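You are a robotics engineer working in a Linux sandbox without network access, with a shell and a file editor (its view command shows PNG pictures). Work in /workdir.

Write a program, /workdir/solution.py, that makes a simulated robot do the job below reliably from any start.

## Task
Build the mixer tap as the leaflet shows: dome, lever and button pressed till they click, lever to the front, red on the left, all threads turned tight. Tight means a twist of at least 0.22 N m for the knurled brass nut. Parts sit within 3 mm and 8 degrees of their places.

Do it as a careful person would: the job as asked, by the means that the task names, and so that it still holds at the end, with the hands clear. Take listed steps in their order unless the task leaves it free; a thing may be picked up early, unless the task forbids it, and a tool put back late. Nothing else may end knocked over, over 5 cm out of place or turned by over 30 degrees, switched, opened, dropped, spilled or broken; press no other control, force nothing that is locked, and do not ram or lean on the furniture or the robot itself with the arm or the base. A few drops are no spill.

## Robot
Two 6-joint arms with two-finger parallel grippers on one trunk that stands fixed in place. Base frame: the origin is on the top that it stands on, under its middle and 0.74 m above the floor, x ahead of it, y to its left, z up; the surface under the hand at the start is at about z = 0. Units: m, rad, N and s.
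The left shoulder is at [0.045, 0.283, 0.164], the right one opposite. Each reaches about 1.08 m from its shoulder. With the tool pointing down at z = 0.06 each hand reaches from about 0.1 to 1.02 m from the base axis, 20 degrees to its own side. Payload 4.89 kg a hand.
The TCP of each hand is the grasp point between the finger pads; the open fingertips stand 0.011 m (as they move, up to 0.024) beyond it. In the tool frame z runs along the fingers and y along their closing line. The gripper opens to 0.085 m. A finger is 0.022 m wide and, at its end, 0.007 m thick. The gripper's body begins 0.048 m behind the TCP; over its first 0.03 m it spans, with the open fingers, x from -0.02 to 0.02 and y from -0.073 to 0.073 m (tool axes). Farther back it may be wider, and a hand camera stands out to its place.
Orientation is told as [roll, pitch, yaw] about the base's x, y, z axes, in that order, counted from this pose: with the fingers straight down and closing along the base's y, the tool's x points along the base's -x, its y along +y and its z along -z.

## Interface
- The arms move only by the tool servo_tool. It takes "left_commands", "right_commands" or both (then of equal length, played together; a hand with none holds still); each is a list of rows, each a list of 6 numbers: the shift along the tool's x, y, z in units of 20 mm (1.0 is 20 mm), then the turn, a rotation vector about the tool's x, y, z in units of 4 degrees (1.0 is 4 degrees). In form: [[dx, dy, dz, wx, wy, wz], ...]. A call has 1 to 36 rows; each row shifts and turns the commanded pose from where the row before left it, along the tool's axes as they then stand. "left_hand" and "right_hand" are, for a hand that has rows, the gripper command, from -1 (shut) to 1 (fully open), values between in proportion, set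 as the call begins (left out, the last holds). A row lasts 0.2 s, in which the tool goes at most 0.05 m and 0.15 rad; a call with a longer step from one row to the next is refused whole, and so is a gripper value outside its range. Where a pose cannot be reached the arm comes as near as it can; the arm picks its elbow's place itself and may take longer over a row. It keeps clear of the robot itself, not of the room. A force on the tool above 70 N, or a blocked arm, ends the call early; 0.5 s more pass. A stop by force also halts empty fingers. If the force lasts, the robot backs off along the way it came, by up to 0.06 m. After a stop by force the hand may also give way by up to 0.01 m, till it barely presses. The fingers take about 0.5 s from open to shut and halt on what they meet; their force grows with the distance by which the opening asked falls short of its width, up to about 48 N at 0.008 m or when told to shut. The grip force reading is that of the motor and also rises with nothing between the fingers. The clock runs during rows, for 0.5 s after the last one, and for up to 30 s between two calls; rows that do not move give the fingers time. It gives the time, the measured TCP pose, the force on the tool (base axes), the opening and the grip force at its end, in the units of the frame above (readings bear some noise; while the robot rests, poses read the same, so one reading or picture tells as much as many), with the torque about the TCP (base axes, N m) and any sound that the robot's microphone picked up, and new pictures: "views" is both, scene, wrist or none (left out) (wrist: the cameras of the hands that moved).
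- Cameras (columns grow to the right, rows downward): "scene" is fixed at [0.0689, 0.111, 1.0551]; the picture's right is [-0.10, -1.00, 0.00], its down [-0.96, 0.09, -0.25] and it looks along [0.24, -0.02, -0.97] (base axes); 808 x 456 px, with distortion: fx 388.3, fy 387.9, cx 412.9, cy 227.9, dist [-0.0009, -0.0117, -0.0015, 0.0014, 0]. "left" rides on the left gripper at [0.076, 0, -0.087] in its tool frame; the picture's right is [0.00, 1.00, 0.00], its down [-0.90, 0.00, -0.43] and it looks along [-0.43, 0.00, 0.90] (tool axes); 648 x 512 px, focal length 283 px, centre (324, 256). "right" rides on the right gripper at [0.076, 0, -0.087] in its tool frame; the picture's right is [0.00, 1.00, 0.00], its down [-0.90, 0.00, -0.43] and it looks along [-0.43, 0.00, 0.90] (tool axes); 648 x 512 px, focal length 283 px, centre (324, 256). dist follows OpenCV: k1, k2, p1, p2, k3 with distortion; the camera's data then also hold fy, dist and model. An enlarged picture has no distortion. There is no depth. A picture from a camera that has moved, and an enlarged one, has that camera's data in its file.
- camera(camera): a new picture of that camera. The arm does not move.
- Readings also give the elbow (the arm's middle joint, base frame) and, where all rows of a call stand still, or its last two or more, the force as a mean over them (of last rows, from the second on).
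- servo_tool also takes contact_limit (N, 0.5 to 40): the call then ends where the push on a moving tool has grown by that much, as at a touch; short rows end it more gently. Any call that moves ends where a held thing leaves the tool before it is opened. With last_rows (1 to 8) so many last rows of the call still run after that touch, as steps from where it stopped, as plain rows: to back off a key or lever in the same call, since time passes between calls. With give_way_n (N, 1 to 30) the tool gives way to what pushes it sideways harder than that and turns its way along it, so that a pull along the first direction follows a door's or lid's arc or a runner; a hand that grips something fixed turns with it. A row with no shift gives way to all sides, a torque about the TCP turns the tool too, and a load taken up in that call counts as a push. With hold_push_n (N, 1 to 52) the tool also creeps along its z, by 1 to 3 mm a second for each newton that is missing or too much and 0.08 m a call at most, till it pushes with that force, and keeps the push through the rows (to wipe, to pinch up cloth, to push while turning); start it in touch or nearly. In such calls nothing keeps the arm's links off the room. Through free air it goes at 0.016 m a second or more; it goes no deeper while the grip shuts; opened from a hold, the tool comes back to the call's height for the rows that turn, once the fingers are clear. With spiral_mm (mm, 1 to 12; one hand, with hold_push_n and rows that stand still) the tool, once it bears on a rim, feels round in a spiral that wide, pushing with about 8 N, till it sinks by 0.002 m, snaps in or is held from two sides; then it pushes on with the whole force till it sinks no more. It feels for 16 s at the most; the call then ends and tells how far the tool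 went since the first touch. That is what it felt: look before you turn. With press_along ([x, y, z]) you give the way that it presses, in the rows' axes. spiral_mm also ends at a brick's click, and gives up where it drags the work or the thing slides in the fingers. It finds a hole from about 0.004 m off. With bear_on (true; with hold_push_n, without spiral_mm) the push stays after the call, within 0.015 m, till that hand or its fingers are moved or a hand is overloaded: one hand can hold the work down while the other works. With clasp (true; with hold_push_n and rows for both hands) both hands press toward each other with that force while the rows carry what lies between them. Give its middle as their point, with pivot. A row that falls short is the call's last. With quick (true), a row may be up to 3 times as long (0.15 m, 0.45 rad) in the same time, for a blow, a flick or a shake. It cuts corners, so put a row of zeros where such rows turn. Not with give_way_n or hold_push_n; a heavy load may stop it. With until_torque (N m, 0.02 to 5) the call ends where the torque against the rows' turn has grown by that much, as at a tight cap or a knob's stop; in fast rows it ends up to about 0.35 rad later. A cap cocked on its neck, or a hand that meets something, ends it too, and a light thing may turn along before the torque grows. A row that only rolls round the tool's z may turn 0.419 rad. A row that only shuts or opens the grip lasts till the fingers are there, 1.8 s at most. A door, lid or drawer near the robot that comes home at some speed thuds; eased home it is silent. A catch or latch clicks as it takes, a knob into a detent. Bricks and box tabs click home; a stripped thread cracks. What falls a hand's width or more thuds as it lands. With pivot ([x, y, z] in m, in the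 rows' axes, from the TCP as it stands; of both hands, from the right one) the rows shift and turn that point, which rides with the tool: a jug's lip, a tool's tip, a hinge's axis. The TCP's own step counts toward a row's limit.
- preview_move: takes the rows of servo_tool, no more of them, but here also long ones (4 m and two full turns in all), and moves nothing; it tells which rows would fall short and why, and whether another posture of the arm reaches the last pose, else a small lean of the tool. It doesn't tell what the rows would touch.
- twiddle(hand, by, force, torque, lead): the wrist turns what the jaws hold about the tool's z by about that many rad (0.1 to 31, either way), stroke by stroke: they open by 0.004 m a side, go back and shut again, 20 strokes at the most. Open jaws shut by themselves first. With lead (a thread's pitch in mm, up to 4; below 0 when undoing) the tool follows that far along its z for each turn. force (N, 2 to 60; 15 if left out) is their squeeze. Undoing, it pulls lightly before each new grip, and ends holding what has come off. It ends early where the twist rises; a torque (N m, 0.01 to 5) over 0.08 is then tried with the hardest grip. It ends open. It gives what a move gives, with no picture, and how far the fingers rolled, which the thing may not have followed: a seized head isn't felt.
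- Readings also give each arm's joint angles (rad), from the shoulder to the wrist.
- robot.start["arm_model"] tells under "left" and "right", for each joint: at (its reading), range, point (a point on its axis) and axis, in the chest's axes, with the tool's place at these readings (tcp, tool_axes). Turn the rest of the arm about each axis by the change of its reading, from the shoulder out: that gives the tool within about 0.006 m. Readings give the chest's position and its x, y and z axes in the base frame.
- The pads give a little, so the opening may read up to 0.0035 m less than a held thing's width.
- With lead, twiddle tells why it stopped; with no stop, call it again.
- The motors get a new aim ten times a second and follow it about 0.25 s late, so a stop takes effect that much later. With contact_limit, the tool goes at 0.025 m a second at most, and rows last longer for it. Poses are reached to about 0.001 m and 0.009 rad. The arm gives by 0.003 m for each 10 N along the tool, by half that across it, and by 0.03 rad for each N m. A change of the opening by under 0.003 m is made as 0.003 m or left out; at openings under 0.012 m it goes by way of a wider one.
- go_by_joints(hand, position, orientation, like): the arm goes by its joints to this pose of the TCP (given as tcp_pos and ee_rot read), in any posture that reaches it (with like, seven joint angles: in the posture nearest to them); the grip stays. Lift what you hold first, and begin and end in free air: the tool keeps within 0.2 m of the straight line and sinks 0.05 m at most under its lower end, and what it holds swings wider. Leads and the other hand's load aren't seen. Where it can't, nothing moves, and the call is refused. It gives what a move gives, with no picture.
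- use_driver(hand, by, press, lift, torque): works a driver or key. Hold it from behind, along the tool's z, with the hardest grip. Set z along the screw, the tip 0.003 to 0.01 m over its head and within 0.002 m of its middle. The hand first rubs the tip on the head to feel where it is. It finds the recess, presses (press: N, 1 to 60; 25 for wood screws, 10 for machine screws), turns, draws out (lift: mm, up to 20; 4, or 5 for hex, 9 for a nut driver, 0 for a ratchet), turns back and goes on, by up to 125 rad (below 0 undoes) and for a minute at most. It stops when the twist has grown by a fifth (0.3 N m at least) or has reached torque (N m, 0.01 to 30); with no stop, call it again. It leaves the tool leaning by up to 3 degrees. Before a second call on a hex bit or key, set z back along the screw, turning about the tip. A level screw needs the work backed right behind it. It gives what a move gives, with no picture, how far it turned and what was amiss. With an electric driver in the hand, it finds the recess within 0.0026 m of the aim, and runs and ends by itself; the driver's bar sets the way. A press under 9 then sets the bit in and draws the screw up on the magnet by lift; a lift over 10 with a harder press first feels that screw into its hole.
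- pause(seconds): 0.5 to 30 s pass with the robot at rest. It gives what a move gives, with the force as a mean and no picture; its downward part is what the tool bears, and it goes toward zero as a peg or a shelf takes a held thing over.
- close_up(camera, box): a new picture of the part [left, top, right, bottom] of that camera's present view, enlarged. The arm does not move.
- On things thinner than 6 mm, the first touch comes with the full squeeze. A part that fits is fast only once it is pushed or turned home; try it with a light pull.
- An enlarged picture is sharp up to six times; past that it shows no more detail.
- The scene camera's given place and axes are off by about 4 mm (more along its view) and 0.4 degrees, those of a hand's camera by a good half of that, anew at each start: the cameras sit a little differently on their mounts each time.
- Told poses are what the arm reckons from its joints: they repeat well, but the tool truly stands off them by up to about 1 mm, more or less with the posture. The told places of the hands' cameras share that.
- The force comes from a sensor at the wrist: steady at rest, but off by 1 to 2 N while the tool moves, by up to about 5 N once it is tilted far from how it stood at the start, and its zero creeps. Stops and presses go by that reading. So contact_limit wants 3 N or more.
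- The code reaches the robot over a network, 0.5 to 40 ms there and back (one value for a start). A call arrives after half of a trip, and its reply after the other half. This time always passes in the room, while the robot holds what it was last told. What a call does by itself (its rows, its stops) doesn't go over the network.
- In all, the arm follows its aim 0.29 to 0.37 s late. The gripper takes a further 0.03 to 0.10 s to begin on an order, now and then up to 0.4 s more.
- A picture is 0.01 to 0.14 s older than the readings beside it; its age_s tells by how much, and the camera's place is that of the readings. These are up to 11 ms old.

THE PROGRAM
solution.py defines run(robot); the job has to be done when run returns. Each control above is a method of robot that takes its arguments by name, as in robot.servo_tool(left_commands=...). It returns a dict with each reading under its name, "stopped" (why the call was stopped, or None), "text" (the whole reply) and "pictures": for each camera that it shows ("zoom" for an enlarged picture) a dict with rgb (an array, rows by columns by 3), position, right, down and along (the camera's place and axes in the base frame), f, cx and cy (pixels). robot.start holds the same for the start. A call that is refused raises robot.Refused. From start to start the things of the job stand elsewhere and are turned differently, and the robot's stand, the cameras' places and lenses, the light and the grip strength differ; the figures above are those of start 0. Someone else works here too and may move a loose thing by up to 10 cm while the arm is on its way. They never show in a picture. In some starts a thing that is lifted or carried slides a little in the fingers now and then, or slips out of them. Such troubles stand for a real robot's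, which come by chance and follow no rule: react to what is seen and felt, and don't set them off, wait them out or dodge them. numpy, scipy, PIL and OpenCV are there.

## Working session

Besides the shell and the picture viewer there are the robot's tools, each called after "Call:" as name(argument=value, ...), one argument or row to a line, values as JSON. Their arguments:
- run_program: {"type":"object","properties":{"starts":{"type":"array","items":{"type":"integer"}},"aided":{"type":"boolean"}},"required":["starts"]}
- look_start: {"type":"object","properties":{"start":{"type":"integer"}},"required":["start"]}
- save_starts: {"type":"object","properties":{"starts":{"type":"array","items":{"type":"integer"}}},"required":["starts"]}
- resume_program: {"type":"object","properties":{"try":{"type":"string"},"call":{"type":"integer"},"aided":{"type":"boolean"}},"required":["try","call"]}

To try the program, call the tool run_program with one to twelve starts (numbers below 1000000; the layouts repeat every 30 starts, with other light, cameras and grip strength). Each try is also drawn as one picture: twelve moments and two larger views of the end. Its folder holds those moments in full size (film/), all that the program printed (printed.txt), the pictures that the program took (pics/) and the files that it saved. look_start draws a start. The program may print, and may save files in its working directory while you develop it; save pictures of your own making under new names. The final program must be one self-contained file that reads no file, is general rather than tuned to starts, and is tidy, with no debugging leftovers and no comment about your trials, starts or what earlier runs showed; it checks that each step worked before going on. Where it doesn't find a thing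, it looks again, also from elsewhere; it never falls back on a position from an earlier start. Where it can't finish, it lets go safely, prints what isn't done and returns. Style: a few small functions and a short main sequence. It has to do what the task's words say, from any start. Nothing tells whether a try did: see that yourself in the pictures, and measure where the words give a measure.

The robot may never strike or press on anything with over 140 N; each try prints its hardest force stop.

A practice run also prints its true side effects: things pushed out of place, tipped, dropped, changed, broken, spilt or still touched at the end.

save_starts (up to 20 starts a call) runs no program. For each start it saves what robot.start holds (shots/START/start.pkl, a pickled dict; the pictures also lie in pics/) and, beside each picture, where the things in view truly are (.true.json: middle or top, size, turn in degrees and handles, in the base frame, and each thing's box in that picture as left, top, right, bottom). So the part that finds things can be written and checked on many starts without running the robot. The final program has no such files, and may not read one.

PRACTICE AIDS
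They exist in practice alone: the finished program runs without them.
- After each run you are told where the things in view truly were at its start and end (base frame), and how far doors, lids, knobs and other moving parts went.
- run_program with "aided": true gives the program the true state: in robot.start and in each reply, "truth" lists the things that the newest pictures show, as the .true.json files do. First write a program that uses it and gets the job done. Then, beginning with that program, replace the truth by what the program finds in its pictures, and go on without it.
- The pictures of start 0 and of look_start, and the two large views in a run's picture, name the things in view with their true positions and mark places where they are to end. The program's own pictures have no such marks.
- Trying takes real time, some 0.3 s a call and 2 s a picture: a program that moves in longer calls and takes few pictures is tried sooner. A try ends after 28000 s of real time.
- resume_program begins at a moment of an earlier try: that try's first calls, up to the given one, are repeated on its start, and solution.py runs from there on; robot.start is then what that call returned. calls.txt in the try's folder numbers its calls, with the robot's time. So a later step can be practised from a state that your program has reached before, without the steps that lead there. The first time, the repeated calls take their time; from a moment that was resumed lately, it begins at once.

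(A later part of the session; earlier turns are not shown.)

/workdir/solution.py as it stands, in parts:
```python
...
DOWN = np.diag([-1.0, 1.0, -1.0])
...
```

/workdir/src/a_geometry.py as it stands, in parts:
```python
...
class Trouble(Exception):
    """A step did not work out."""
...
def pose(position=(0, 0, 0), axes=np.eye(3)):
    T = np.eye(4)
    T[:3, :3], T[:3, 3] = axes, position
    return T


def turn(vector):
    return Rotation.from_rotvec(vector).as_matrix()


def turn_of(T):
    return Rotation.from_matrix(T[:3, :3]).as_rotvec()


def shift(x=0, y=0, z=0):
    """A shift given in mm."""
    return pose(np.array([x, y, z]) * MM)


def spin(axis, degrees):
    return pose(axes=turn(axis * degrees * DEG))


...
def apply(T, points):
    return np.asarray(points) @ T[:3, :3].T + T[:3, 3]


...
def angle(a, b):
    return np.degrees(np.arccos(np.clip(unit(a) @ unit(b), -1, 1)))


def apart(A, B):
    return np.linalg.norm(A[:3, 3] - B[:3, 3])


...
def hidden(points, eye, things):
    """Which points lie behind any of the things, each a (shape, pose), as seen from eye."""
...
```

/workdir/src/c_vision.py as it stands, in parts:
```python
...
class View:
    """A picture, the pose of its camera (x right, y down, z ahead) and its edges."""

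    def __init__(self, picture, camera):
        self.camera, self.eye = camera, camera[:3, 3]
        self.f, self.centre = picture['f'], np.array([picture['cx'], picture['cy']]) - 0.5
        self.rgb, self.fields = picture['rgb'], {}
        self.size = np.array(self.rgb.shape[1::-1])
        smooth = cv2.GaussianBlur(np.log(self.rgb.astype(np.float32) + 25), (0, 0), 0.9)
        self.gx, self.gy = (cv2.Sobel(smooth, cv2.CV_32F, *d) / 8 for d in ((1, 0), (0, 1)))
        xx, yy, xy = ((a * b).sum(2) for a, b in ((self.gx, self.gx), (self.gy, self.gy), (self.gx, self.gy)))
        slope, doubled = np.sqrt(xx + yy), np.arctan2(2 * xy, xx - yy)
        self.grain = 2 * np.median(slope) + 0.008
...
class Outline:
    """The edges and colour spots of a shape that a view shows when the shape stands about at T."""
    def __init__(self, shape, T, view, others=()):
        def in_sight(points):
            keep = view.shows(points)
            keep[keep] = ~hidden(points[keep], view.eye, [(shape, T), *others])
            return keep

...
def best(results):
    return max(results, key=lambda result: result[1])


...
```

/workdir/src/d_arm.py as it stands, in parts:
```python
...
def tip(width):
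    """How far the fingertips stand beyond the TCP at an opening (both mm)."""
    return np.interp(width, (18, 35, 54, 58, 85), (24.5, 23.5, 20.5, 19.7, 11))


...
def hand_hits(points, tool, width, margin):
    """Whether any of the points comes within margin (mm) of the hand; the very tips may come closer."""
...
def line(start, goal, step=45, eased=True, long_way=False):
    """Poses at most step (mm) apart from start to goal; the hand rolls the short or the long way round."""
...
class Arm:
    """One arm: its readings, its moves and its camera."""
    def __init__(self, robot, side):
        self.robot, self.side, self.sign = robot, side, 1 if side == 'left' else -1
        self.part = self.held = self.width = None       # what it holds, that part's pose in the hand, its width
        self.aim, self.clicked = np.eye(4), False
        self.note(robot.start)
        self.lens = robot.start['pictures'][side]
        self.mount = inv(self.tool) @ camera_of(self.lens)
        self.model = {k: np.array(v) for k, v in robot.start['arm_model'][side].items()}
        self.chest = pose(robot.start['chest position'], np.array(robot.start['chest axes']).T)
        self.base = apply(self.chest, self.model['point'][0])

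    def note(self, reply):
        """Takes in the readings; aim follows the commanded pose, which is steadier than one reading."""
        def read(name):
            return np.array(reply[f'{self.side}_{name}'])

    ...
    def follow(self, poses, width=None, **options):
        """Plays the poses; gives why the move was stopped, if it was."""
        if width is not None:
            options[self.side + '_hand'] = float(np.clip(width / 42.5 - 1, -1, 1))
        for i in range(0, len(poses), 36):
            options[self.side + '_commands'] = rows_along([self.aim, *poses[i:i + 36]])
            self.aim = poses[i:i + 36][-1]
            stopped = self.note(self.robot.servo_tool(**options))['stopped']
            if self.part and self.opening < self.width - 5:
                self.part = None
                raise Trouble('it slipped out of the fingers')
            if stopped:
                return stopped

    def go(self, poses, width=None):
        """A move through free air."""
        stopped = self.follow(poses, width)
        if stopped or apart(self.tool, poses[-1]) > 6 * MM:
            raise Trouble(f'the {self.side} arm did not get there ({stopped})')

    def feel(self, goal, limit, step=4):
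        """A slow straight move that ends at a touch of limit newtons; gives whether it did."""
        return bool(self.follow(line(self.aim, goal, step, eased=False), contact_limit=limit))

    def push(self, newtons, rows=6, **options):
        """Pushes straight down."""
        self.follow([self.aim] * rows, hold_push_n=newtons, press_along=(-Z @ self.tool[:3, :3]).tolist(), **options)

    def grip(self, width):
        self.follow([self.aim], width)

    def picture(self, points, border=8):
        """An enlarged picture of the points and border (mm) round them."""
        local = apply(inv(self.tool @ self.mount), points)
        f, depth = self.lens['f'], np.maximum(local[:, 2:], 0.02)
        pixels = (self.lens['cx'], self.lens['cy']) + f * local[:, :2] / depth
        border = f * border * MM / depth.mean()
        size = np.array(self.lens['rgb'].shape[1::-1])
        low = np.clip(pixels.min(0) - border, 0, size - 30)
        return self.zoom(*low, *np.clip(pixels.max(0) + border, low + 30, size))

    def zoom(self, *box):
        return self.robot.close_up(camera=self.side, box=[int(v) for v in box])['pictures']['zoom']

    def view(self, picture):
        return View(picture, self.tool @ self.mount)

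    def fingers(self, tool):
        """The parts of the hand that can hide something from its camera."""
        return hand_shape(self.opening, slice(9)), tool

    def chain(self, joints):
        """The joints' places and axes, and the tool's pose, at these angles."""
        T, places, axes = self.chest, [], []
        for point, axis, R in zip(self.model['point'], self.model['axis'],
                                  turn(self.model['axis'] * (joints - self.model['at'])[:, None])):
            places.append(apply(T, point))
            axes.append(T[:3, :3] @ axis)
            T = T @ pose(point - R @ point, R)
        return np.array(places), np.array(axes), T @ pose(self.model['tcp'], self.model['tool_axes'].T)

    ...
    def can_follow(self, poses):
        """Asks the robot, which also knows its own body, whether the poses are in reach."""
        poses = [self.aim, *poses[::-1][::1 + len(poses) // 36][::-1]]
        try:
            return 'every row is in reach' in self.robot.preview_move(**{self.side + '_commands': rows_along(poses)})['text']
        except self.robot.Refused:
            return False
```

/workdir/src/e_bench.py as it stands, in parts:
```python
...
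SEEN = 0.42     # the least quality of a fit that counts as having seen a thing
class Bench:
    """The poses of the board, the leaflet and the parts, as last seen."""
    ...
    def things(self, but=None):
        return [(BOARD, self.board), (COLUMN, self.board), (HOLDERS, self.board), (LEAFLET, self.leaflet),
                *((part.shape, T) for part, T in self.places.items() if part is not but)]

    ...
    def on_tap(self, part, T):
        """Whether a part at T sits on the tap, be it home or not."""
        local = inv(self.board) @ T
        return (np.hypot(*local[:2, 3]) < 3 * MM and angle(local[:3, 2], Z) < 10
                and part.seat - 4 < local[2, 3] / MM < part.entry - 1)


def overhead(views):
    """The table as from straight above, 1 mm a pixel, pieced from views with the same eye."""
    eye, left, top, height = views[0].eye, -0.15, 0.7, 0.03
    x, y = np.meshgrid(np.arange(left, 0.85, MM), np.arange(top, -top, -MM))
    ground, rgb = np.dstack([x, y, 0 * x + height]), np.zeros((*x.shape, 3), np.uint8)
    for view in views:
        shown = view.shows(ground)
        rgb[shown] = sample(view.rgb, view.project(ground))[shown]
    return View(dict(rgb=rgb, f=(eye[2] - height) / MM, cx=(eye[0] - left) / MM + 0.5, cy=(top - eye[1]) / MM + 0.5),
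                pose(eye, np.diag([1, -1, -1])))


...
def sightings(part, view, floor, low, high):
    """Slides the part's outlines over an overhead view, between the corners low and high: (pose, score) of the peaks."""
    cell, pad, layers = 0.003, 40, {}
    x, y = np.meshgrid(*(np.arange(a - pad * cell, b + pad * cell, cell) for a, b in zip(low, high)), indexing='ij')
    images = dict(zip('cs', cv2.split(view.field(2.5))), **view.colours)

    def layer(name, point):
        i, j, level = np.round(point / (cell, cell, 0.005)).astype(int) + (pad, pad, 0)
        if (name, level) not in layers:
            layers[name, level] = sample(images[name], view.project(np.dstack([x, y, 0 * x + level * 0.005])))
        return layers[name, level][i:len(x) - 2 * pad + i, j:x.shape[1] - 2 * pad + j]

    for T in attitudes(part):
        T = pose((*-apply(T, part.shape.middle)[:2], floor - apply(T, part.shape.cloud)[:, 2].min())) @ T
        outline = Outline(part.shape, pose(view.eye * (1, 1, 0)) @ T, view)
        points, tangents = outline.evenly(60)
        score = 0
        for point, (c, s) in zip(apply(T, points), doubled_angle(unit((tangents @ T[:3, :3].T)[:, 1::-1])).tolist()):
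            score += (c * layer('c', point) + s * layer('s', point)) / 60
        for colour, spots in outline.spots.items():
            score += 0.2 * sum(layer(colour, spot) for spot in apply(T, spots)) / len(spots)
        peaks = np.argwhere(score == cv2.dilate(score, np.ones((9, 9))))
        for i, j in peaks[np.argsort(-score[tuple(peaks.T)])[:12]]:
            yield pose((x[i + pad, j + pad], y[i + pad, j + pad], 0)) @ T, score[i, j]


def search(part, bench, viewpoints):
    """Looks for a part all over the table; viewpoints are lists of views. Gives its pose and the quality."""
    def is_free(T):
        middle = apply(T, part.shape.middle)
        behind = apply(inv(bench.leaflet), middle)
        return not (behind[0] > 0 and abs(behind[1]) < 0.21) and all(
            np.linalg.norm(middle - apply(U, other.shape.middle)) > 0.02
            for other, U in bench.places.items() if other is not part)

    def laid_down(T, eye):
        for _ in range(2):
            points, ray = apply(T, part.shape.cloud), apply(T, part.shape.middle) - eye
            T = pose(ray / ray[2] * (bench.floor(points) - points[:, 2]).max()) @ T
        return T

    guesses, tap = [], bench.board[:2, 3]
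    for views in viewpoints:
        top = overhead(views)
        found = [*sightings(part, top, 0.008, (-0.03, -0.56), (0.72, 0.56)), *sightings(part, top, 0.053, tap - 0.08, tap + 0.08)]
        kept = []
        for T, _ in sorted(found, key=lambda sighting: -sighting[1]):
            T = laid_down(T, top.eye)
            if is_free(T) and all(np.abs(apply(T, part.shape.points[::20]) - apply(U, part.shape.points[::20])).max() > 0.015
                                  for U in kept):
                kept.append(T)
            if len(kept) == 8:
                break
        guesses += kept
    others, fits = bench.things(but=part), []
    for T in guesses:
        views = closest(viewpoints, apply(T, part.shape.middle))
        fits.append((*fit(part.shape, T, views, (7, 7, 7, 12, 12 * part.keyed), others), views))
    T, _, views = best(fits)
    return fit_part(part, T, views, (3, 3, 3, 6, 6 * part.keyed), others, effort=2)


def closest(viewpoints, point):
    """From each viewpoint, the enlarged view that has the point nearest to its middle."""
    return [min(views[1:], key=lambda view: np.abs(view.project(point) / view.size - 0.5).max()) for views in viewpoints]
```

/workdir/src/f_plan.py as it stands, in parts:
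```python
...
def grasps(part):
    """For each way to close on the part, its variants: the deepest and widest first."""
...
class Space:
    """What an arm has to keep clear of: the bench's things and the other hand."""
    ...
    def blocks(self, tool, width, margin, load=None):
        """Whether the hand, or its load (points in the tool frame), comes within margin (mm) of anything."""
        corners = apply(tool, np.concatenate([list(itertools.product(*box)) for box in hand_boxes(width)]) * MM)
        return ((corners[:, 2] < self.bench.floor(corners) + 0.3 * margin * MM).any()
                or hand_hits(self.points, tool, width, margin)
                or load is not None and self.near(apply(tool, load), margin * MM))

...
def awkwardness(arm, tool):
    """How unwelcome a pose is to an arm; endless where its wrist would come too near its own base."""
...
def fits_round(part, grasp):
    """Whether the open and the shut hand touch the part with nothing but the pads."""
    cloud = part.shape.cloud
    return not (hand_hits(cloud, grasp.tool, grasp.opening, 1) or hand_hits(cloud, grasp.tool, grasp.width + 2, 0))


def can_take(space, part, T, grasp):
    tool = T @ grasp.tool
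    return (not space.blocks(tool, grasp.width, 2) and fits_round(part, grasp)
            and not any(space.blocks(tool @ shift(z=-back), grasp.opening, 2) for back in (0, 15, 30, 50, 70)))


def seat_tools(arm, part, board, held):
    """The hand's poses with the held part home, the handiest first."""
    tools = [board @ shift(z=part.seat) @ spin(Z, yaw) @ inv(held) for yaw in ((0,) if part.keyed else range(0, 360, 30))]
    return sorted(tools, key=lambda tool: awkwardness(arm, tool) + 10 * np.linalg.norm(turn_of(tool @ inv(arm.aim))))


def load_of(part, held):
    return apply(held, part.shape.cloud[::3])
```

```bash
cd /workdir; python - <<'E'
s=open('src/c_vision.py').read()
s=s.replace('''    """A picture, the pose of its camera (x right, y down, z ahead) and its edges."""

    def __init__(self, picture, camera):
        self.camera, self.eye = camera, camera[:3, 3]''','''    """A picture, the pose of its camera (x right, y down, z ahead), the hand in front of it, and its edges."""

    def __init__(self, picture, camera, hand):
        self.camera, self.eye, self.hand = camera, camera[:3, 3], hand''')
s=s.replace("[(shape, T), *others])","[(shape, T), *view.hand, *others])")
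open('src/c_vision.py','w').write(s)
s=open('src/d_arm.py').read()
a=s.index('    def view(self'); b=s.index('    def chain')
s=s[:a]+'''    def view(self, picture, tool=None):
        """A picture just taken, as a view in the frame where the hand stands at tool (else the base frame)."""
        tool = self.tool if tool is None else tool
        return View(picture, tool @ self.mount, [(hand_shape(self.opening, slice(9)), tool)])

'''+s[b:]
s=s.replace("""                self.part = None
""","""                self.let_go()
""").replace("""    def picture(self""","""    def let_go(self):
        self.part = None
        self.grip(self.width + 8)

    def ease_off(self, unloaded):
        \"\"\"Backs off by as much as the arm gives, so that it won't lurch when the fingers open.\"\"\"
        self.follow([shift(z=0.3 * max(0, self.force[2] - unloaded[2] - 2)) @ self.aim])

    def picture(self""")
open('src/d_arm.py','w').write(s)
s=open('src/e_bench.py').read()
s=s.replace("pose(eye, np.diag([1, -1, -1])))","pose(eye, np.diag([1, -1, -1])), views[0].hand)")
s=s[:s.index('def closest')].rstrip()+'\n'
s=s.replace('''def search(part, bench, viewpoints):
    """Looks for a part all over the table; viewpoints are lists of views. Gives its pose and the quality."""''','''def search(part, bench, views):
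    """Looks for a part all over the table in overhead views; gives its pose and the quality."""''')
s=s.replace("""    for views in viewpoints:
        top = overhead(views)
""","""    for top in views:
""")
a=s.index("    others, fits = bench"); 
s=s[:a]+"""    others = bench.things(but=part)
    T, _ = best(fit(part.shape, T, views, (7, 7, 7, 12, 12 * part.keyed), others) for T in guesses)
    return fit_part(part, T, views, (3, 3, 3, 6, 6 * part.keyed), others, effort=2)
"""
s=s.replace("outline = Outline(part.shape, pose(view.eye * (1, 1, 0)) @ T, view)","outline = Outline(part.shape, pose(view.eye * (1, 1, 0)) @ T, view)")
open('src/e_bench.py','w').write(s)
E
cat > src/g_job.py <<'E'


# ---------------------------------------------------------------- the job

def pointing(yaw, lean=0):
    return spin(Z, yaw) @ spin(Y, lean) @ DOWN


class Job:
    def __init__(self, robot):
        self.robot, self.arms = robot, (Arm(robot, 'left'), Arm(robot, 'right'))
        self.bench = Bench(board=shift(340), leaflet=shift(490))
        self.built, self.fast, self.surveys = [], set(), 0

    # ------------------------------------------------ getting about

    def other(self, arm):
        return self.arms[arm is self.arms[0]]

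    def space(self, arm, but=None):
        other = self.other(arm)
        return Space(self.bench, but, [(hand_shape(other.opening), other.tool)])

    def route(self, arm, goal, width=None):
        load = load_of(arm.part, arm.held) if arm.part else None
        return self.space(arm, but=arm.part).route(arm, arm.aim, arm.joints, goal, max(width or 0, arm.opening), load)

    def travel(self, arm, goal, width=None):
        route = self.route(arm, goal, width)
        if not route:
            raise Trouble(f'no clear way for the {arm.side} arm')
        arm.go(route[0], width)

    def park(self, arm):
        goal = shift(450, 420 * arm.sign, 350) @ DOWN
        if apart(arm.tool, goal) > 0.01:
            self.travel(arm, goal)

    # ------------------------------------------------ looking

    def overview(self, arm, again):
        """An overhead view from this arm's side; each time again from a different place."""
        x, y, z, yaw, lean = ((360, 110, 400, 0, 12), (420, 220, 380, -25, 15), (300, 60, 380, 15, 0))[again % 3]
        self.park(self.other(arm))
        self.travel(arm, shift(x, y * arm.sign, z) @ pointing(yaw * arm.sign, lean), width=85)
        whole = self.robot.camera(camera=arm.side)['pictures'][arm.side]
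        height, width = whole['rgb'].shape[:2]
        tiles = [arm.zoom(width * i / 3, height * j / 3, width * (i + 1) / 3, height * (j + 1) / 3)
                 for i in range(3) for j in range(2)]
        return [arm.view(picture) for picture in (whole, *tiles)]

    def find_bench(self):
        """Finds the board and the leaflet behind it."""
        for again, arm in enumerate(self.arms * 3):
            self.park(self.other(arm))
            self.travel(arm, shift(360 + 20 * again, 80 * arm.sign, 420) @ pointing(0, 8 - 3 * again), width=85)
            views = [arm.view(self.robot.camera(camera=arm.side)['pictures'][arm.side])]
            board, quality = best(fit(BOARD, shift(340), views, (130, 150, 0, 0, 12), effort=k) for k in (2, 3))
            leaflet, seen = best(fit(LEAFLET, board @ shift(150), views, (45, 170, 0, 0, 12), effort=k) for k in (2, 3))
            if min(quality, seen) > SEEN:
                self.bench = Bench(board, leaflet)
                return
        raise Trouble('the board and the leaflet were not found')

    def calibrate(self, arm):
        """Finds how the camera sits on the hand, from several looks at the column's top; gives where that is."""
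        top, tools, seen = apply(self.bench.board, (0, 0, 0.129)), [], []
        self.park(self.other(arm))
        for yaw, lean, at in ((100, -25, (0, 0, 85)), (40, 0, (30, 0, 50)), (0, 22, (30, 25, 100)),
                              (-60, -25, (0, -20, 85)), (-120, 0, (0, 0, 70))):
            self.travel(arm, pose(top) @ pointing((yaw - 30) * arm.sign, lean) @ inv(shift(*at)), width=85)
            view = arm.view(arm.picture(top[None], border=32))
            T, quality = fit(COLUMN, self.bench.board, [view], (7, 7, 5, 0.3, 0), effort=2)
            if quality > SEEN:
                tools.append(arm.tool @ arm.mount)
                seen.append(apply(inv(view.camera) @ T, (0, 0, 0.129)))
        if len(seen) < 3:
            raise Trouble(f'the {arm.side} camera does not show the column')

        def errors(x):
            misses = [(apply(inv(T @ pose(x[:3], turn(x[3:6]))), x[6:]) - p) / (0.25, 0.25, 0.5) for T, p in zip(tools, seen)]
            return np.r_[np.ravel(misses), x[:3] / 2.5, x[3:6] / 4, (x[8] - 0.129) / 0.7] / MM

        x = least_squares(errors, np.r_[np.zeros(6), top], x_scale=MM, loss='soft_l1', f_scale=2).x
        arm.mount = arm.mount @ pose(x[:3], turn(x[3:6]))
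        return x[6:] - (0, 0, 0.129)

    def set_up(self):
        self.find_bench()
        self.bench.board[:3, 3] = np.mean([self.calibrate(arm) for arm in self.arms], axis=0)
        self.bench.places = {part: self.bench.board @ shift(*part.home) for part in PARTS}
        self.survey()

    def survey(self):
        """Checks where the parts not yet built are, and searches for those that aren't where they were."""
        arms = sorted(self.arms, key=lambda arm: abs(arm.tool[1, 3]))
        views = [overhead(self.overview(arm, self.surveys)) for arm in arms]
        self.surveys += 1
        loose, places = [p for p in PARTS if p not in self.built and not self.holder(p)], self.bench.places
        for part in [p for p in loose if p in places]:
            T, quality = fit(part.shape, places[part], views, (2, 2, 1, 1, 2 * part.keyed), self.bench.things(but=part))
            if quality < SEEN:
                del places[part]
        for part in [p for p in loose if p not in places]:
            T, quality = search(part, self.bench, views)
            if quality > 0.7 * SEEN:
                places[part] = T

    def views_of(self, arm, shape, T, border=8, tool=None):
        """Enlarged views of a thing at T: of its hub and, if it is long, of all of it."""
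        hub = shape.cloud[shape.cloud[:, 0] > -0.03]
        return [arm.view(arm.picture(apply(T, points), border), tool)
                for points in ([hub] if len(hub) == len(shape.cloud) else [hub, shape.cloud])]

    def look(self, arm, part):
        """Measures a part from where the hand is; forgets its place if it is not there."""
        T, others = self.bench.places.pop(part), self.bench.things()
        for border, reach, tilt in ((8, 4, 4), (30, 15, 15), (8, 4, 4)):
            views = self.views_of(arm, part.shape, T, border)
            found, quality = fit_part(part, T, views, (reach, reach, reach * 0.7, tilt, tilt * part.keyed), others,
                                      effort=1 + 2 * (reach > 4))
            if quality > SEEN and reach == 4:
                self.bench.places[part] = found
                return found
            T = found if reach > 4 else T
        raise Trouble('it is not where it was')

    def look_in_hand(self, arm):
        """Measures how the part sits in the fingers."""
        views = self.views_of(arm, arm.part.shape, arm.tool @ arm.held, border=10, tool=np.eye(4))
        held, quality = best(fit_part(arm.part, arm.held, views, spread, effort=effort) for spread, effort in (
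            ((1.5, 0.7, 1.5, 2, 3 * arm.part.keyed), 1), ((6, 0.7, 6, 14, 12 * arm.part.keyed), 3)))
        if quality > 0.7 * SEEN:
            arm.held = held

    # ------------------------------------------------ picking up

    def holder(self, part):
        return next((arm for arm in self.arms if arm.part is part), None)

    def pick_up(self, part):
        """Takes the part with the handiest grasp there is; one that it can be built with, if that can be had."""
        T, space = self.bench.places[part], Space(self.bench, but=part)
        options = [(awkwardness(arm, T @ variants[0].tool) + variants[0].cost + 100 * (not variants[0].for_building)
                    + 10 * apart(arm.tool, T), arm, variants)
                   for variants in grasps(part) if angle((T @ variants[0].tool)[:3, 2], -Z) < 50 for arm in self.arms]
        for cost, arm, variants in sorted(options, key=lambda option: option[0]):
            grasp = next((g for g in variants if cost < np.inf and can_take(space, part, T, g)), None)
            if not grasp or not grasp.for_building and not self.second_grasps(part, inv(grasp.tool), grasp.width):
                continue
            way = self.approach(arm, part, T, grasp)
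            if way:
                arm.go(way, grasp.opening)
                self.take(arm, part, grasp)
                arm.go(line(arm.aim, shift(z=35) @ arm.aim, step=15))
                return
        del self.bench.places[part]
        raise Trouble('no hand can get at it')

    def approach(self, arm, part, T, grasp):
        """The way to a grasp's standoff, if the arm can get there, take the part and bring it to the tap."""
        tool, held = T @ grasp.tool, inv(grasp.tool)
        route = self.route(arm, tool @ STANDOFF, grasp.opening)
        if not route:
            return None
        space, lifted = Space(self.bench, but=part), shift(z=35) @ tool
        onward = line(tool @ STANDOFF, tool) + line(tool, lifted)
        joints = space.reach(arm, onward, route[1])
        if joints is not None and grasp.for_building:
            goal = shift(z=part.entry - part.seat + 25) @ seat_tools(arm, part, self.bench.board, held)[0]
            _, joints = space.route(arm, lifted, joints, goal, grasp.width, load_of(part, held)) or (None, None)
        if joints is None:
            return None
        if not self.holder(part):
            self.park(self.other(arm))
        return route[0] if arm.can_follow(route[0] + onward) else None

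    def take(self, arm, part, grasp):
        """From the standoff: looks, moves in and shuts the fingers."""
        T = self.look(arm, part)
        tool = T @ grasp.tool
        if apart(arm.tool, tool @ STANDOFF) > 0.02 or self.space(arm, but=part).blocks(tool, grasp.width, 0.5):
            raise Trouble('it lies differently than it seemed')
        arm.go(line(arm.aim, tool @ shift(z=-35)))
        if arm.feel(tool, limit=8) and apart(arm.tool, tool) > 1.5 * MM:
            arm.go(line(arm.aim, tool @ STANDOFF))
            del self.bench.places[part]
            raise Trouble('the fingers met something on the way in')
        arm.grip(0)
        if abs(arm.opening - grasp.width + 1) > 3.5:
            arm.grip(grasp.opening)
            arm.go(line(arm.aim, tool @ STANDOFF))
            raise Trouble('the fingers missed it')
        arm.part, arm.width, arm.held = part, grasp.width, inv(arm.tool) @ self.bench.places.pop(part)

    # ------------------------------------------------ passing it from hand to hand

    def second_grasps(self, part, held, width):
        """The grasps for building that leave room for a hand that holds the part so."""
        hand = apply(inv(held), hand_shape(width + 8).cloud)
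        chosen = (next((g for g in variants if fits_round(part, g)
                        and not any(hand_hits(hand, g.tool @ shift(z=-back), g.opening, 3) for back in (0, 25, 50))), None)
                  for variants in grasps(part) if variants[0].for_building and variants[0].cost < 7)
        return [grasp for grasp in chosen if grasp]

    def meetings(self, giver, grasps_):
        """Poses of the giving hand, with the grasp for the other one, the handiest first."""
        taker, options = self.other(giver), []
        for at, side, lean, roll in itertools.product(((0, 0, 260), (-60, 0, 330)), (0, 30, -30), (15, 45, 70, 90),
                                                      range(0, 360, 30)):
            tool = spin(Z, side) @ spin(X, -lean * giver.sign) @ pointing(roll)
            tool = pose(self.bench.board[:3, 3]) @ shift(*at) @ pose(-apply(tool, giver.held[:3, 3])) @ tool
            for grasp in grasps_:
                second = tool @ giver.held @ grasp.tool
                cost = sum(awkwardness(arm, T) ** 2 / 60 + 30 * abs(T[0, 2]) + 150 * max(0, arm.sign * T[1, 2])
                           for arm, T in ((giver, tool), (taker, second)))
                options.append((cost + grasp.cost + 100 * tool[2, 3], tool, grasp))
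        return [option[1:] for option in sorted(options, key=lambda option: option[0])[:200]]

    def hand_over(self, giver):
        """The other hand takes the part the right way round."""
        part, taker = giver.part, self.other(giver)
        self.park(taker)
        self.look_in_hand(giver)
        for tool, grasp in self.meetings(giver, self.second_grasps(part, giver.held, giver.width)):
            T, route = tool @ giver.held, self.route(giver, tool)
            if route and self.route(taker, T @ grasp.tool @ STANDOFF) and giver.can_follow(route[0]):
                giver.go(route[0])
                self.bench.places[part] = giver.tool @ giver.held
                try:
                    way = self.approach(taker, part, self.bench.places[part], grasp)
                    if way:
                        taker.go(way, grasp.opening)
                        self.take(taker, part, grasp)
                        giver.let_go()
                        giver.go(line(giver.aim, giver.aim @ STANDOFF))
                        return
                finally:
                    self.bench.places.pop(part, None)
        raise Trouble('the hands cannot meet')

    # ------------------------------------------------ putting it on

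    def mate(self, part):
        """The shape and pose of what a part is aimed at, and the height (m) of its top."""
        mate = next((p for p in PARTS if p.name == part.mate), None)
        if not mate:
            return COLUMN, self.bench.board, [thing for thing in self.bench.things() if thing[0] is not COLUMN]
        yaw = turn_of(inv(self.bench.board) @ self.bench.places[mate])[2] / DEG
        return mate.shape, self.bench.board @ shift(z=mate.seat) @ spin(Z, yaw), self.bench.things(but=mate)

    def bring_over(self, arm):
        """Carries the part to beside and above the tap, where the camera sees past it to the mate."""
        part = arm.part
        shape, T, _ = self.mate(part)
        rim = apply(T, shape.points[shape.points[:, 2] > shape.points[:, 2].max() - 0.002])
        blinds = (part.shape, arm.held), (hand_shape(arm.opening), np.eye(4))
        self.park(self.other(arm))
        for seated in seat_tools(arm, part, self.bench.board, arm.held):
            tools = [shift(z=part.entry - part.seat + 45) @ seated @ shift(x, y)
                     for x, y in ((-25, 0), (-40, 0), (-25, 30), (-25, -30), (-55, 0), (-40, 45), (-40, -45))]
            for tool in sorted(tools, key=lambda U: round(8 * hidden(apply(inv(U), rim), arm.mount[:3, 3], blinds).mean())):
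                route = self.route(arm, tool)
                if route and arm.can_follow(route[0] + line(tool, seated)):
                    return arm.go(route[0])
        raise Trouble('the hand cannot bring it to the tap')

    def aim_at_tap(self, arm):
        """Looks at the held part and at its mate; gives the hand's pose with the part home."""
        part = arm.part
        self.look_in_hand(arm)
        shape, T, others = self.mate(part)
        T, quality = fit(shape, T, self.views_of(arm, shape, T), (4, 4, 1.5, 0.3, 3 * (part.mate != 'column')),
                         [*others, (part.shape, arm.tool @ arm.held)], effort=2)
        if quality < 0.8 * SEEN:
            raise Trouble(f'the {part.mate} is not to be seen')
        seat = pose((*T[:2, 3], self.bench.board[2, 3]), turn(turn_of(T)[2] * Z)) @ shift(z=part.seat)
        if not part.keyed:
            seat = seat @ spin(Z, turn_of(inv(seat) @ arm.tool @ arm.held)[2] / DEG)
        return seat @ inv(arm.held)

    def put_on(self, arm):
        """Brings the part down on the tap as far as the fingers can take it, and lets go."""
        part = arm.part
        self.bring_over(arm)
        seated = self.aim_at_tap(arm)

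        def height():
            return apply(inv(self.bench.board), (arm.tool @ arm.held)[:3, 3])[2] / MM

        def at(z):
            return shift(z=z - part.seat) @ seated

        above = at(part.entry + 25)
        arm.go(line(arm.aim, above) + line(above, at(part.entry + 4), step=15))
        arm.clicked, unloaded = False, arm.force
        if arm.feel(at(max(part.entry - 5, part.seat)), limit=7, step=1.5) and height() > part.entry - 2:
            arm.push(10, spiral_mm=3)
            if height() > part.entry - 2:
                arm.go(line(arm.aim, above, step=15))
                raise Trouble('it does not go on')
            seated = shift(z=part.seat - height()) @ arm.aim
        space = Space(self.bench, but=part)
        lowest = next(z for z in np.arange(part.seat - 5, part.entry) if not space.blocks(at(max(z, part.seat)), arm.width, 1))
        if lowest < height():
            arm.feel(at(lowest), limit=8 if part.name == 'nut' else 18, step=3)
        arm.ease_off(unloaded)
        self.bench.places[part] = arm.tool @ arm.held
        arm.let_go()
        arm.go(line(arm.aim, shift(z=max(30, part.entry - height() + 10)) @ arm.aim))
        if arm.clicked:
            self.fast.add(part)

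    # ------------------------------------------------ making it fast

    def inspect(self, arm, part):
        """Looks at a part on the tap; gives how far (mm) it stands above its seat."""
        at = self.bench.board @ shift(z=max(part.seat + part.top[1] / 2, 95))
        self.travel(arm, at @ pointing(-40 * arm.sign, -15) @ shift(z=-105), width=70)
        T = self.look(arm, part)
        if not self.bench.on_tap(part, T):
            raise Trouble('it does not sit on the tap')
        return (inv(self.bench.board) @ T)[2, 3] / MM - part.seat

    def upright_over(self, arm, part, height):
        """The pose of a hand pointing straight down with its TCP height (mm) over the part's foot."""
        return pose(self.bench.places[part][:3, 3]) @ shift(z=height) @ pointing(-40 * arm.sign)

    def press(self, arm, part):
        """Presses the part home with the fingertips, no harder than it takes."""
        opening, top = part.top
        touching = self.upright_over(arm, part, top + tip(opening))
        self.travel(arm, shift(z=max(30, 150 - part.seat - top)) @ touching, width=opening)
        arm.go(line(arm.aim, shift(z=5) @ touching))
        arm.clicked = False
        arm.feel(shift(z=-4) @ touching, limit=5, step=2)
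        for newtons in (20, 35, 50):
            if not arm.clicked and (part.clicks or newtons == 20 or self.proud(arm, part) > 0.7):
                arm.push(newtons, rows=8)
        arm.go(line(arm.aim, shift(z=max(30, 150 - part.seat - top)) @ touching))
        self.fast.add(part)

    def proud(self, arm, part):
        """How far (mm) the fingertips on a part's top show it to stand above its seat."""
        return (inv(self.bench.board) @ arm.tool)[2, 3] / MM - tip(arm.opening) - part.top[1] - part.seat

    def screw_tight(self, arm, part):
        height, width, depth, _ = part.grips[0]
        tool = self.upright_over(arm, part, height - depth + 2 + tip(width))
        self.travel(arm, shift(z=40) @ tool, width=width + 12)
        arm.feel(tool, limit=8)
        for _ in range(4):
            reply = arm.note(self.robot.twiddle(hand=arm.side, by=12, force=30, torque=0.4, lead=1.5))
            if reply['stopped']:
                break
        arm.go(line(arm.aim, shift(z=45) @ arm.aim))
        if 'twist' not in str(reply['stopped']):
            raise Trouble('it does not come tight')
        self.fast.add(part)

    def secure(self, part):
        """Checks a part on the tap, and presses or screws it home if it isn't; gives whether it is."""
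        arm = min(self.arms, key=lambda arm: apart(arm.tool, self.bench.places[part]))
        self.park(self.other(arm))
        if self.inspect(arm, part) < 1.5 and (part in self.fast or not (part.clicks or part.name == 'nut')):
            return True
        (self.screw_tight if part.name == 'nut' else self.press)(arm, part)

    # ------------------------------------------------ one part from wherever it is to its place

    def advance(self, part):
        """Does the next thing that the part needs; gives True once it is home."""
        arm, T = self.holder(part), self.bench.places.get(part)
        if arm:
            from_above = angle(arm.held[:3, 2], -Z) < 45 and abs(arm.width - part.grips[0][1]) < 1
            return self.put_on(arm) if from_above else self.hand_over(arm)
        if T is None:
            return self.survey()
        return self.secure(part) if self.bench.on_tap(part, T) else self.pick_up(part)

    def build(self, part):
        for _ in range(24):
            try:
                if self.advance(part):
                    return self.built.append(part)
            except Trouble as trouble:
                print(f'{part.name}: {trouble}')
        raise Trouble(f'the {part.name} could not be fitted')

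    def finish(self):
        for arm in self.arms:
            self.park(arm)


def run(robot):
    job = Job(robot)
    try:
        job.set_up()
        for part in PARTS:
            job.build(part)
        print('The tap is built.')
    except (Trouble, robot.Refused) as trouble:
        print(f'Stopped: {trouble}. Not done:', ', '.join(part.name for part in PARTS if part not in job.built))
    job.finish()
E
cat > dev/addon.py <<'E'


# ======================= DEV ADD-ON (logging only) =======================
import pickle, time, functools, sys
np.set_printoptions(suppress=True, linewidth=200, precision=2)
LOG = open('log.txt', 'w'); REC = []; STATE = dict(t=0, calls=0, truth={}, pics=0)
def log(*a): print(f"[{STATE['t']:.0f}s c{STATE['calls']}]", *a, file=LOG, flush=True)
def sp(T): return f'{T[:3,3]*1e3} r{turn_of(T)/DEG}'
class Proxy:
    def __init__(s, r): s.r, s.start, s.Refused = r, r.start, r.Refused
    def __getattr__(s, n):
        f = getattr(s.r, n)
        def g(**kw):
            r = f(**kw); STATE['calls'] += 1; STATE['t'] = r.get('time_s', STATE['t'])
            for t in r.get('truth', []): STATE['truth'][t['name'] + (str(t['centre'][0]) if t['name'] == 'glide ring' else '')] = t
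            STATE['last'] = r.get('truth', STATE.get('last', []))
            for p in r.get('pictures', {}).values(): p['call'] = STATE['calls']
            ex = [l for l in r['text'].split('\n') if l and not l.startswith(('left_', 'right_', 'chest', 'time_s', 'left joints', 'right joints', 'head pan'))]
            if n in ('twiddle',) or (n == 'servo_tool' and (ex or 'contact_limit' in kw or 'hold_push_n' in kw)) or (n == 'preview_move' and 'every row' not in r['text']):
                side = kw.get('hand') or ('left' if 'left_commands' in kw else 'right')
                log('   ', n, {k: v for k, v in kw.items() if k in ('contact_limit', 'hold_push_n', 'spiral_mm')}, *([np.array(r[side + '_tcp_pos']) * 1e3, 'F', r[side + '_wrist_force'], 'w', round(r[side + '_opening'] * 1e3, 1)] if side + '_tcp_pos' in r else []), str(ex)[:170])
            return r
        return g
_View_init = View.__init__
def _vi(s, picture, camera, hand):
    _View_init(s, picture, camera, hand); s.call = picture.get('call')
View.__init__ = _vi
def _name(shape): return next((p.name for p in PARTS if p.shape is shape), None) or {id(BOARD): 'BOARD', id(COLUMN): 'COLUMN', id(LEAFLET): 'LEAFLET', id(HOLDERS): 'HOLDERS'}.get(id(shape), 'hand')
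_fit, _fit_part, _search, DEPTH = fit, fit_part, search, [0]
TRUE = {'base ring': 'tap base ring', 'spout': 'tap spout', 'cartridge': 'tap cartridge', 'nut': 'knurled brass nut', 'dome': 'tap dome', 'lever': 'tap lever', 'button': 'hot and cold button'}
def truth_of(name, near):
    c = [t for t in STATE.get('last', []) if t['name'] == TRUE.get(name, 'glide ring' if 'glide' in name else name)]
    if not c: return ''
    t = min(c, key=lambda t: np.linalg.norm(np.array(t['centre']) - near))
    return f"TRUE {np.array(t['centre'])*1e3} yaw {t['yaw']+90:.0f} tilt {t['tilt']}"
def _wrap(f, kind):
    def g(what, guess, views, spread, others=(), effort=1):
        DEPTH[0] += 1
        try: T, q = f(what, guess, views, spread, others, effort)
        finally: DEPTH[0] -= 1
        if DEPTH[0] == 0:
            shape = getattr(what, 'shape', what); name = _name(shape); P = apply(T, shape.cloud); mid = (P.min(0) + P.max(0)) / 2
            inhand = np.allclose(views[0].hand[0][1], np.eye(4))
            D = inv(guess) @ T
            log(f'  fit {name} q={q:.2f}', 'INHAND' if inhand else '', f'd={(T-guess)[:3,3]*1e3} dr={turn_of(D)/DEG}', f'at {T[:3,3]*1e3}' if inhand or name.isupper() else f'mid {mid*1e3} yaw {np.degrees(np.arctan2(T[1,0],T[0,0])):.1f} tilt {angle(T[:3,2],Z):.1f} {truth_of(name, mid)}', 'pics', [v.call for v in views])
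            REC.append(dict(name=name, kind=kind, guess=guess, spread=spread, effort=effort, T=T, q=q, others=[(_name(s), U) for s, U in others], views=[dict(call=v.call, camera=v.camera, f=v.f, centre=v.centre, tool=v.hand[0][1], opening=getattr(v.hand[0][0], 'opening', 85)) for v in views], truth=STATE.get('last')))
        return T, q
    return g
fit, fit_part = _wrap(_fit, 'fit'), _wrap(_fit_part, 'fit_part')
def search(part, bench, views):
    DEPTH[0] += 1; t = time.process_time()
    try: T, q = _search(part, bench, views)
    finally: DEPTH[0] -= 1
    P = apply(T, part.shape.cloud); mid = (P.min(0) + P.max(0)) / 2
    log(f'  search {part.name} q={q:.2f} mid {mid*1e3} yaw {np.degrees(np.arctan2(T[1,0],T[0,0])):.1f} tilt {angle(T[:3,2],Z):.1f}', truth_of(part.name, mid), f'{time.process_time()-t:.1f}s')
    REC.append(dict(name=part.name, kind='search', T=T, q=q, board=bench.board, leaflet=bench.leaflet, places={p.name: U for p, U in bench.places.items()}, views=[v.call for v in views], truth=dict(STATE['truth'])))
    return T, q
_overhead = overhead
def overhead(views):
    v = _overhead(views); v.call = f'top{views[0].call}'
    cv2.imwrite(v.call + '.png', v.rgb[..., ::-1]); REC.append(dict(kind='top', call=v.call, camera=v.camera, f=v.f, centre=v.centre, tool=v.hand[0][1]))
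    return v
_hand_shape = hand_shape
def hand_shape(width, boxes=slice(None)):
    s = _hand_shape(width, boxes); s.opening = width; return s
def _step(name):
    f = getattr(Job, name)
    def g(self, *a, **k):
        log(name, *[getattr(x, 'name', None) or getattr(x, 'side', None) or (f'grasp {sp(x.tool @ DOWN)} open {x.opening} b={x.for_building}' if isinstance(x, Grasp) else '') for x in a])
        try: r = f(self, *a, **k)
        except Trouble as e: log('  TROUBLE in', name, e); raise
        if name == 'calibrate': log('  ->', r * 1e3, 'mount', a[0].mount[:3, 3] * 1e3)
        if name == 'inspect': log('  -> proud', round(r, 2))
        return r
    setattr(Job, name, g)
for _n in ('find_bench', 'calibrate', 'survey', 'pick_up', 'take', 'hand_over', 'put_on', 'inspect', 'press', 'screw_tight', 'finish'): _step(_n)
_run = run
def run(robot):
    try: (globals().get('dev_run') or _run)(Proxy(robot))
    finally:
        log('cpu', round(time.process_time())); pickle.dump(REC, open('rec.pkl', 'wb'))
E
cat > dev/mk.sh <<'E'
#!/bin/bash
# mk.sh [extra files...] : dev solution; mk.sh final : the plain one
cd /workdir
if [ "$1" = final ]; then cat src/*.py > solution.py; else cat src/*.py dev/addon.py "$@" > solution.py; fi
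python -m py_compile solution.py && wc -l solution.py
E
chmod +x dev/mk.sh; cat > dev/x_setup.py <<'E'
def dev_run(robot):
    job = Job(robot); job.set_up()
E
dev/mk.sh dev/x_setup.py; python -m pyflakes solution.py 2>/dev/null | head
```

```text
1276 solution.py
```

Call:
run_program(
  starts=[0,10],
  aided=true,
)

```text
start 0: the program ran to its end; ended at 82 s after 42 calls; force stops 0; side effects: none; picture: runs/020_start0/film.png
truly, at the start (base frame, m): tap base ring middle [0.205, 0.155, 0.026], turned -90.0 degrees; glide ring middle [0.2, 0.275, 0.029], turned -90.0 degrees; tap spout middle [0.432, 0.213, 0.038], turned 2.0 degrees; glide ring middle [0.29, 0.275, 0.029], turned -90.0 degrees; tap cartridge middle [0.156, 0.076, 0.046], turned 63.0 degrees; knurled brass nut middle [0.3, -0.13, 0.026], turned -90.0 degrees; tap dome middle [0.395, -0.13, 0.032], turned -90.0 degrees; tap lever middle [0.354, -0.235, 0.038], turned -90.0 degrees; hot and cold button middle [0.205, -0.225, 0.029], turned -90.0 degrees; tap leaflet middle [0.578, 0.045, 0.133], turned -90.0 degrees; tap body middle [0.335, 0.02, 0.072], turned -90.0 degrees; tap kit board middle [0.29, 0.02, 0.023], turned -90.0 degrees
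truly, at the end (base frame, m): tap base ring middle [0.205, 0.155, 0.026], turned -90.0 degrees; glide ring middle [0.2, 0.275, 0.029], turned -90.0 degrees; tap spout middle [0.432, 0.213, 0.038], turned 2.0 degrees; glide ring middle [0.29, 0.275, 0.029], turned -90.0 degrees; tap cartridge middle [0.156, 0.076, 0.046], turned 63.0 degrees; knurled brass nut middle [0.3, -0.13, 0.026], turned -90.0 degrees; tap dome middle [0.395, -0.13, 0.032], turned -90.0 degrees; tap lever middle [0.354, -0.235, 0.038], turned -90.0 degrees; hot and cold button middle [0.205, -0.225, 0.029], turned -90.0 degrees; tap body middle [0.335, 0.02, 0.072], turned -90.0 degrees; tap leaflet middle [0.578, 0.045, 0.133], turned -90.0 degrees; tap kit board middle [0.29, 0.02, 0.023], turned -90.0 degrees

start 10: the program ran to its end; ended at 82 s after 42 calls; force stops 0; side effects: none; picture: runs/020_start10/film.png
truly, at the start (base frame, m): tap base ring middle [0.205, 0.155, 0.026], turned -90.0 degrees; glide ring middle [0.2, 0.275, 0.029], turned -90.0 degrees; tap spout middle [0.336, 0.185, 0.049], turned -90.0 degrees; glide ring middle [0.29, 0.275, 0.029], turned -90.0 degrees; tap cartridge middle [0.477, -0.004, 0.017], turned 90.0 degrees; knurled brass nut middle [0.3, -0.13, 0.026], turned -90.0 degrees; tap dome middle [0.395, -0.13, 0.032], turned -90.0 degrees; tap lever middle [0.354, -0.235, 0.038], turned -90.0 degrees; hot and cold button middle [0.205, -0.225, 0.029], turned -90.0 degrees; tap leaflet middle [0.604, -0.101, 0.133], turned -88.0 degrees
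truly, at the end (base frame, m): tap base ring middle [0.205, 0.155, 0.026], turned -90.0 degrees; glide ring middle [0.2, 0.275, 0.029], turned -90.0 degrees; tap spout middle [0.336, 0.185, 0.049], turned -90.0 degrees; glide ring middle [0.29, 0.275, 0.029], turned -90.0 degrees; tap cartridge middle [0.477, -0.004, 0.017], turned 90.0 degrees; knurled brass nut middle [0.3, -0.13, 0.026], turned -90.0 degrees; tap dome middle [0.395, -0.13, 0.032], turned -90.0 degrees; tap lever middle [0.354, -0.235, 0.038], turned -90.0 degrees; hot and cold button middle [0.205, -0.225, 0.029], turned -90.0 degrees; tap body middle [0.335, 0.02, 0.072], turned -90.0 degrees; tap kit board middle [0.29, 0.02, 0.023], turned -90.0 degrees; tap leaflet middle [0.604, -0.101, 0.133], turned -88.0 degrees
```

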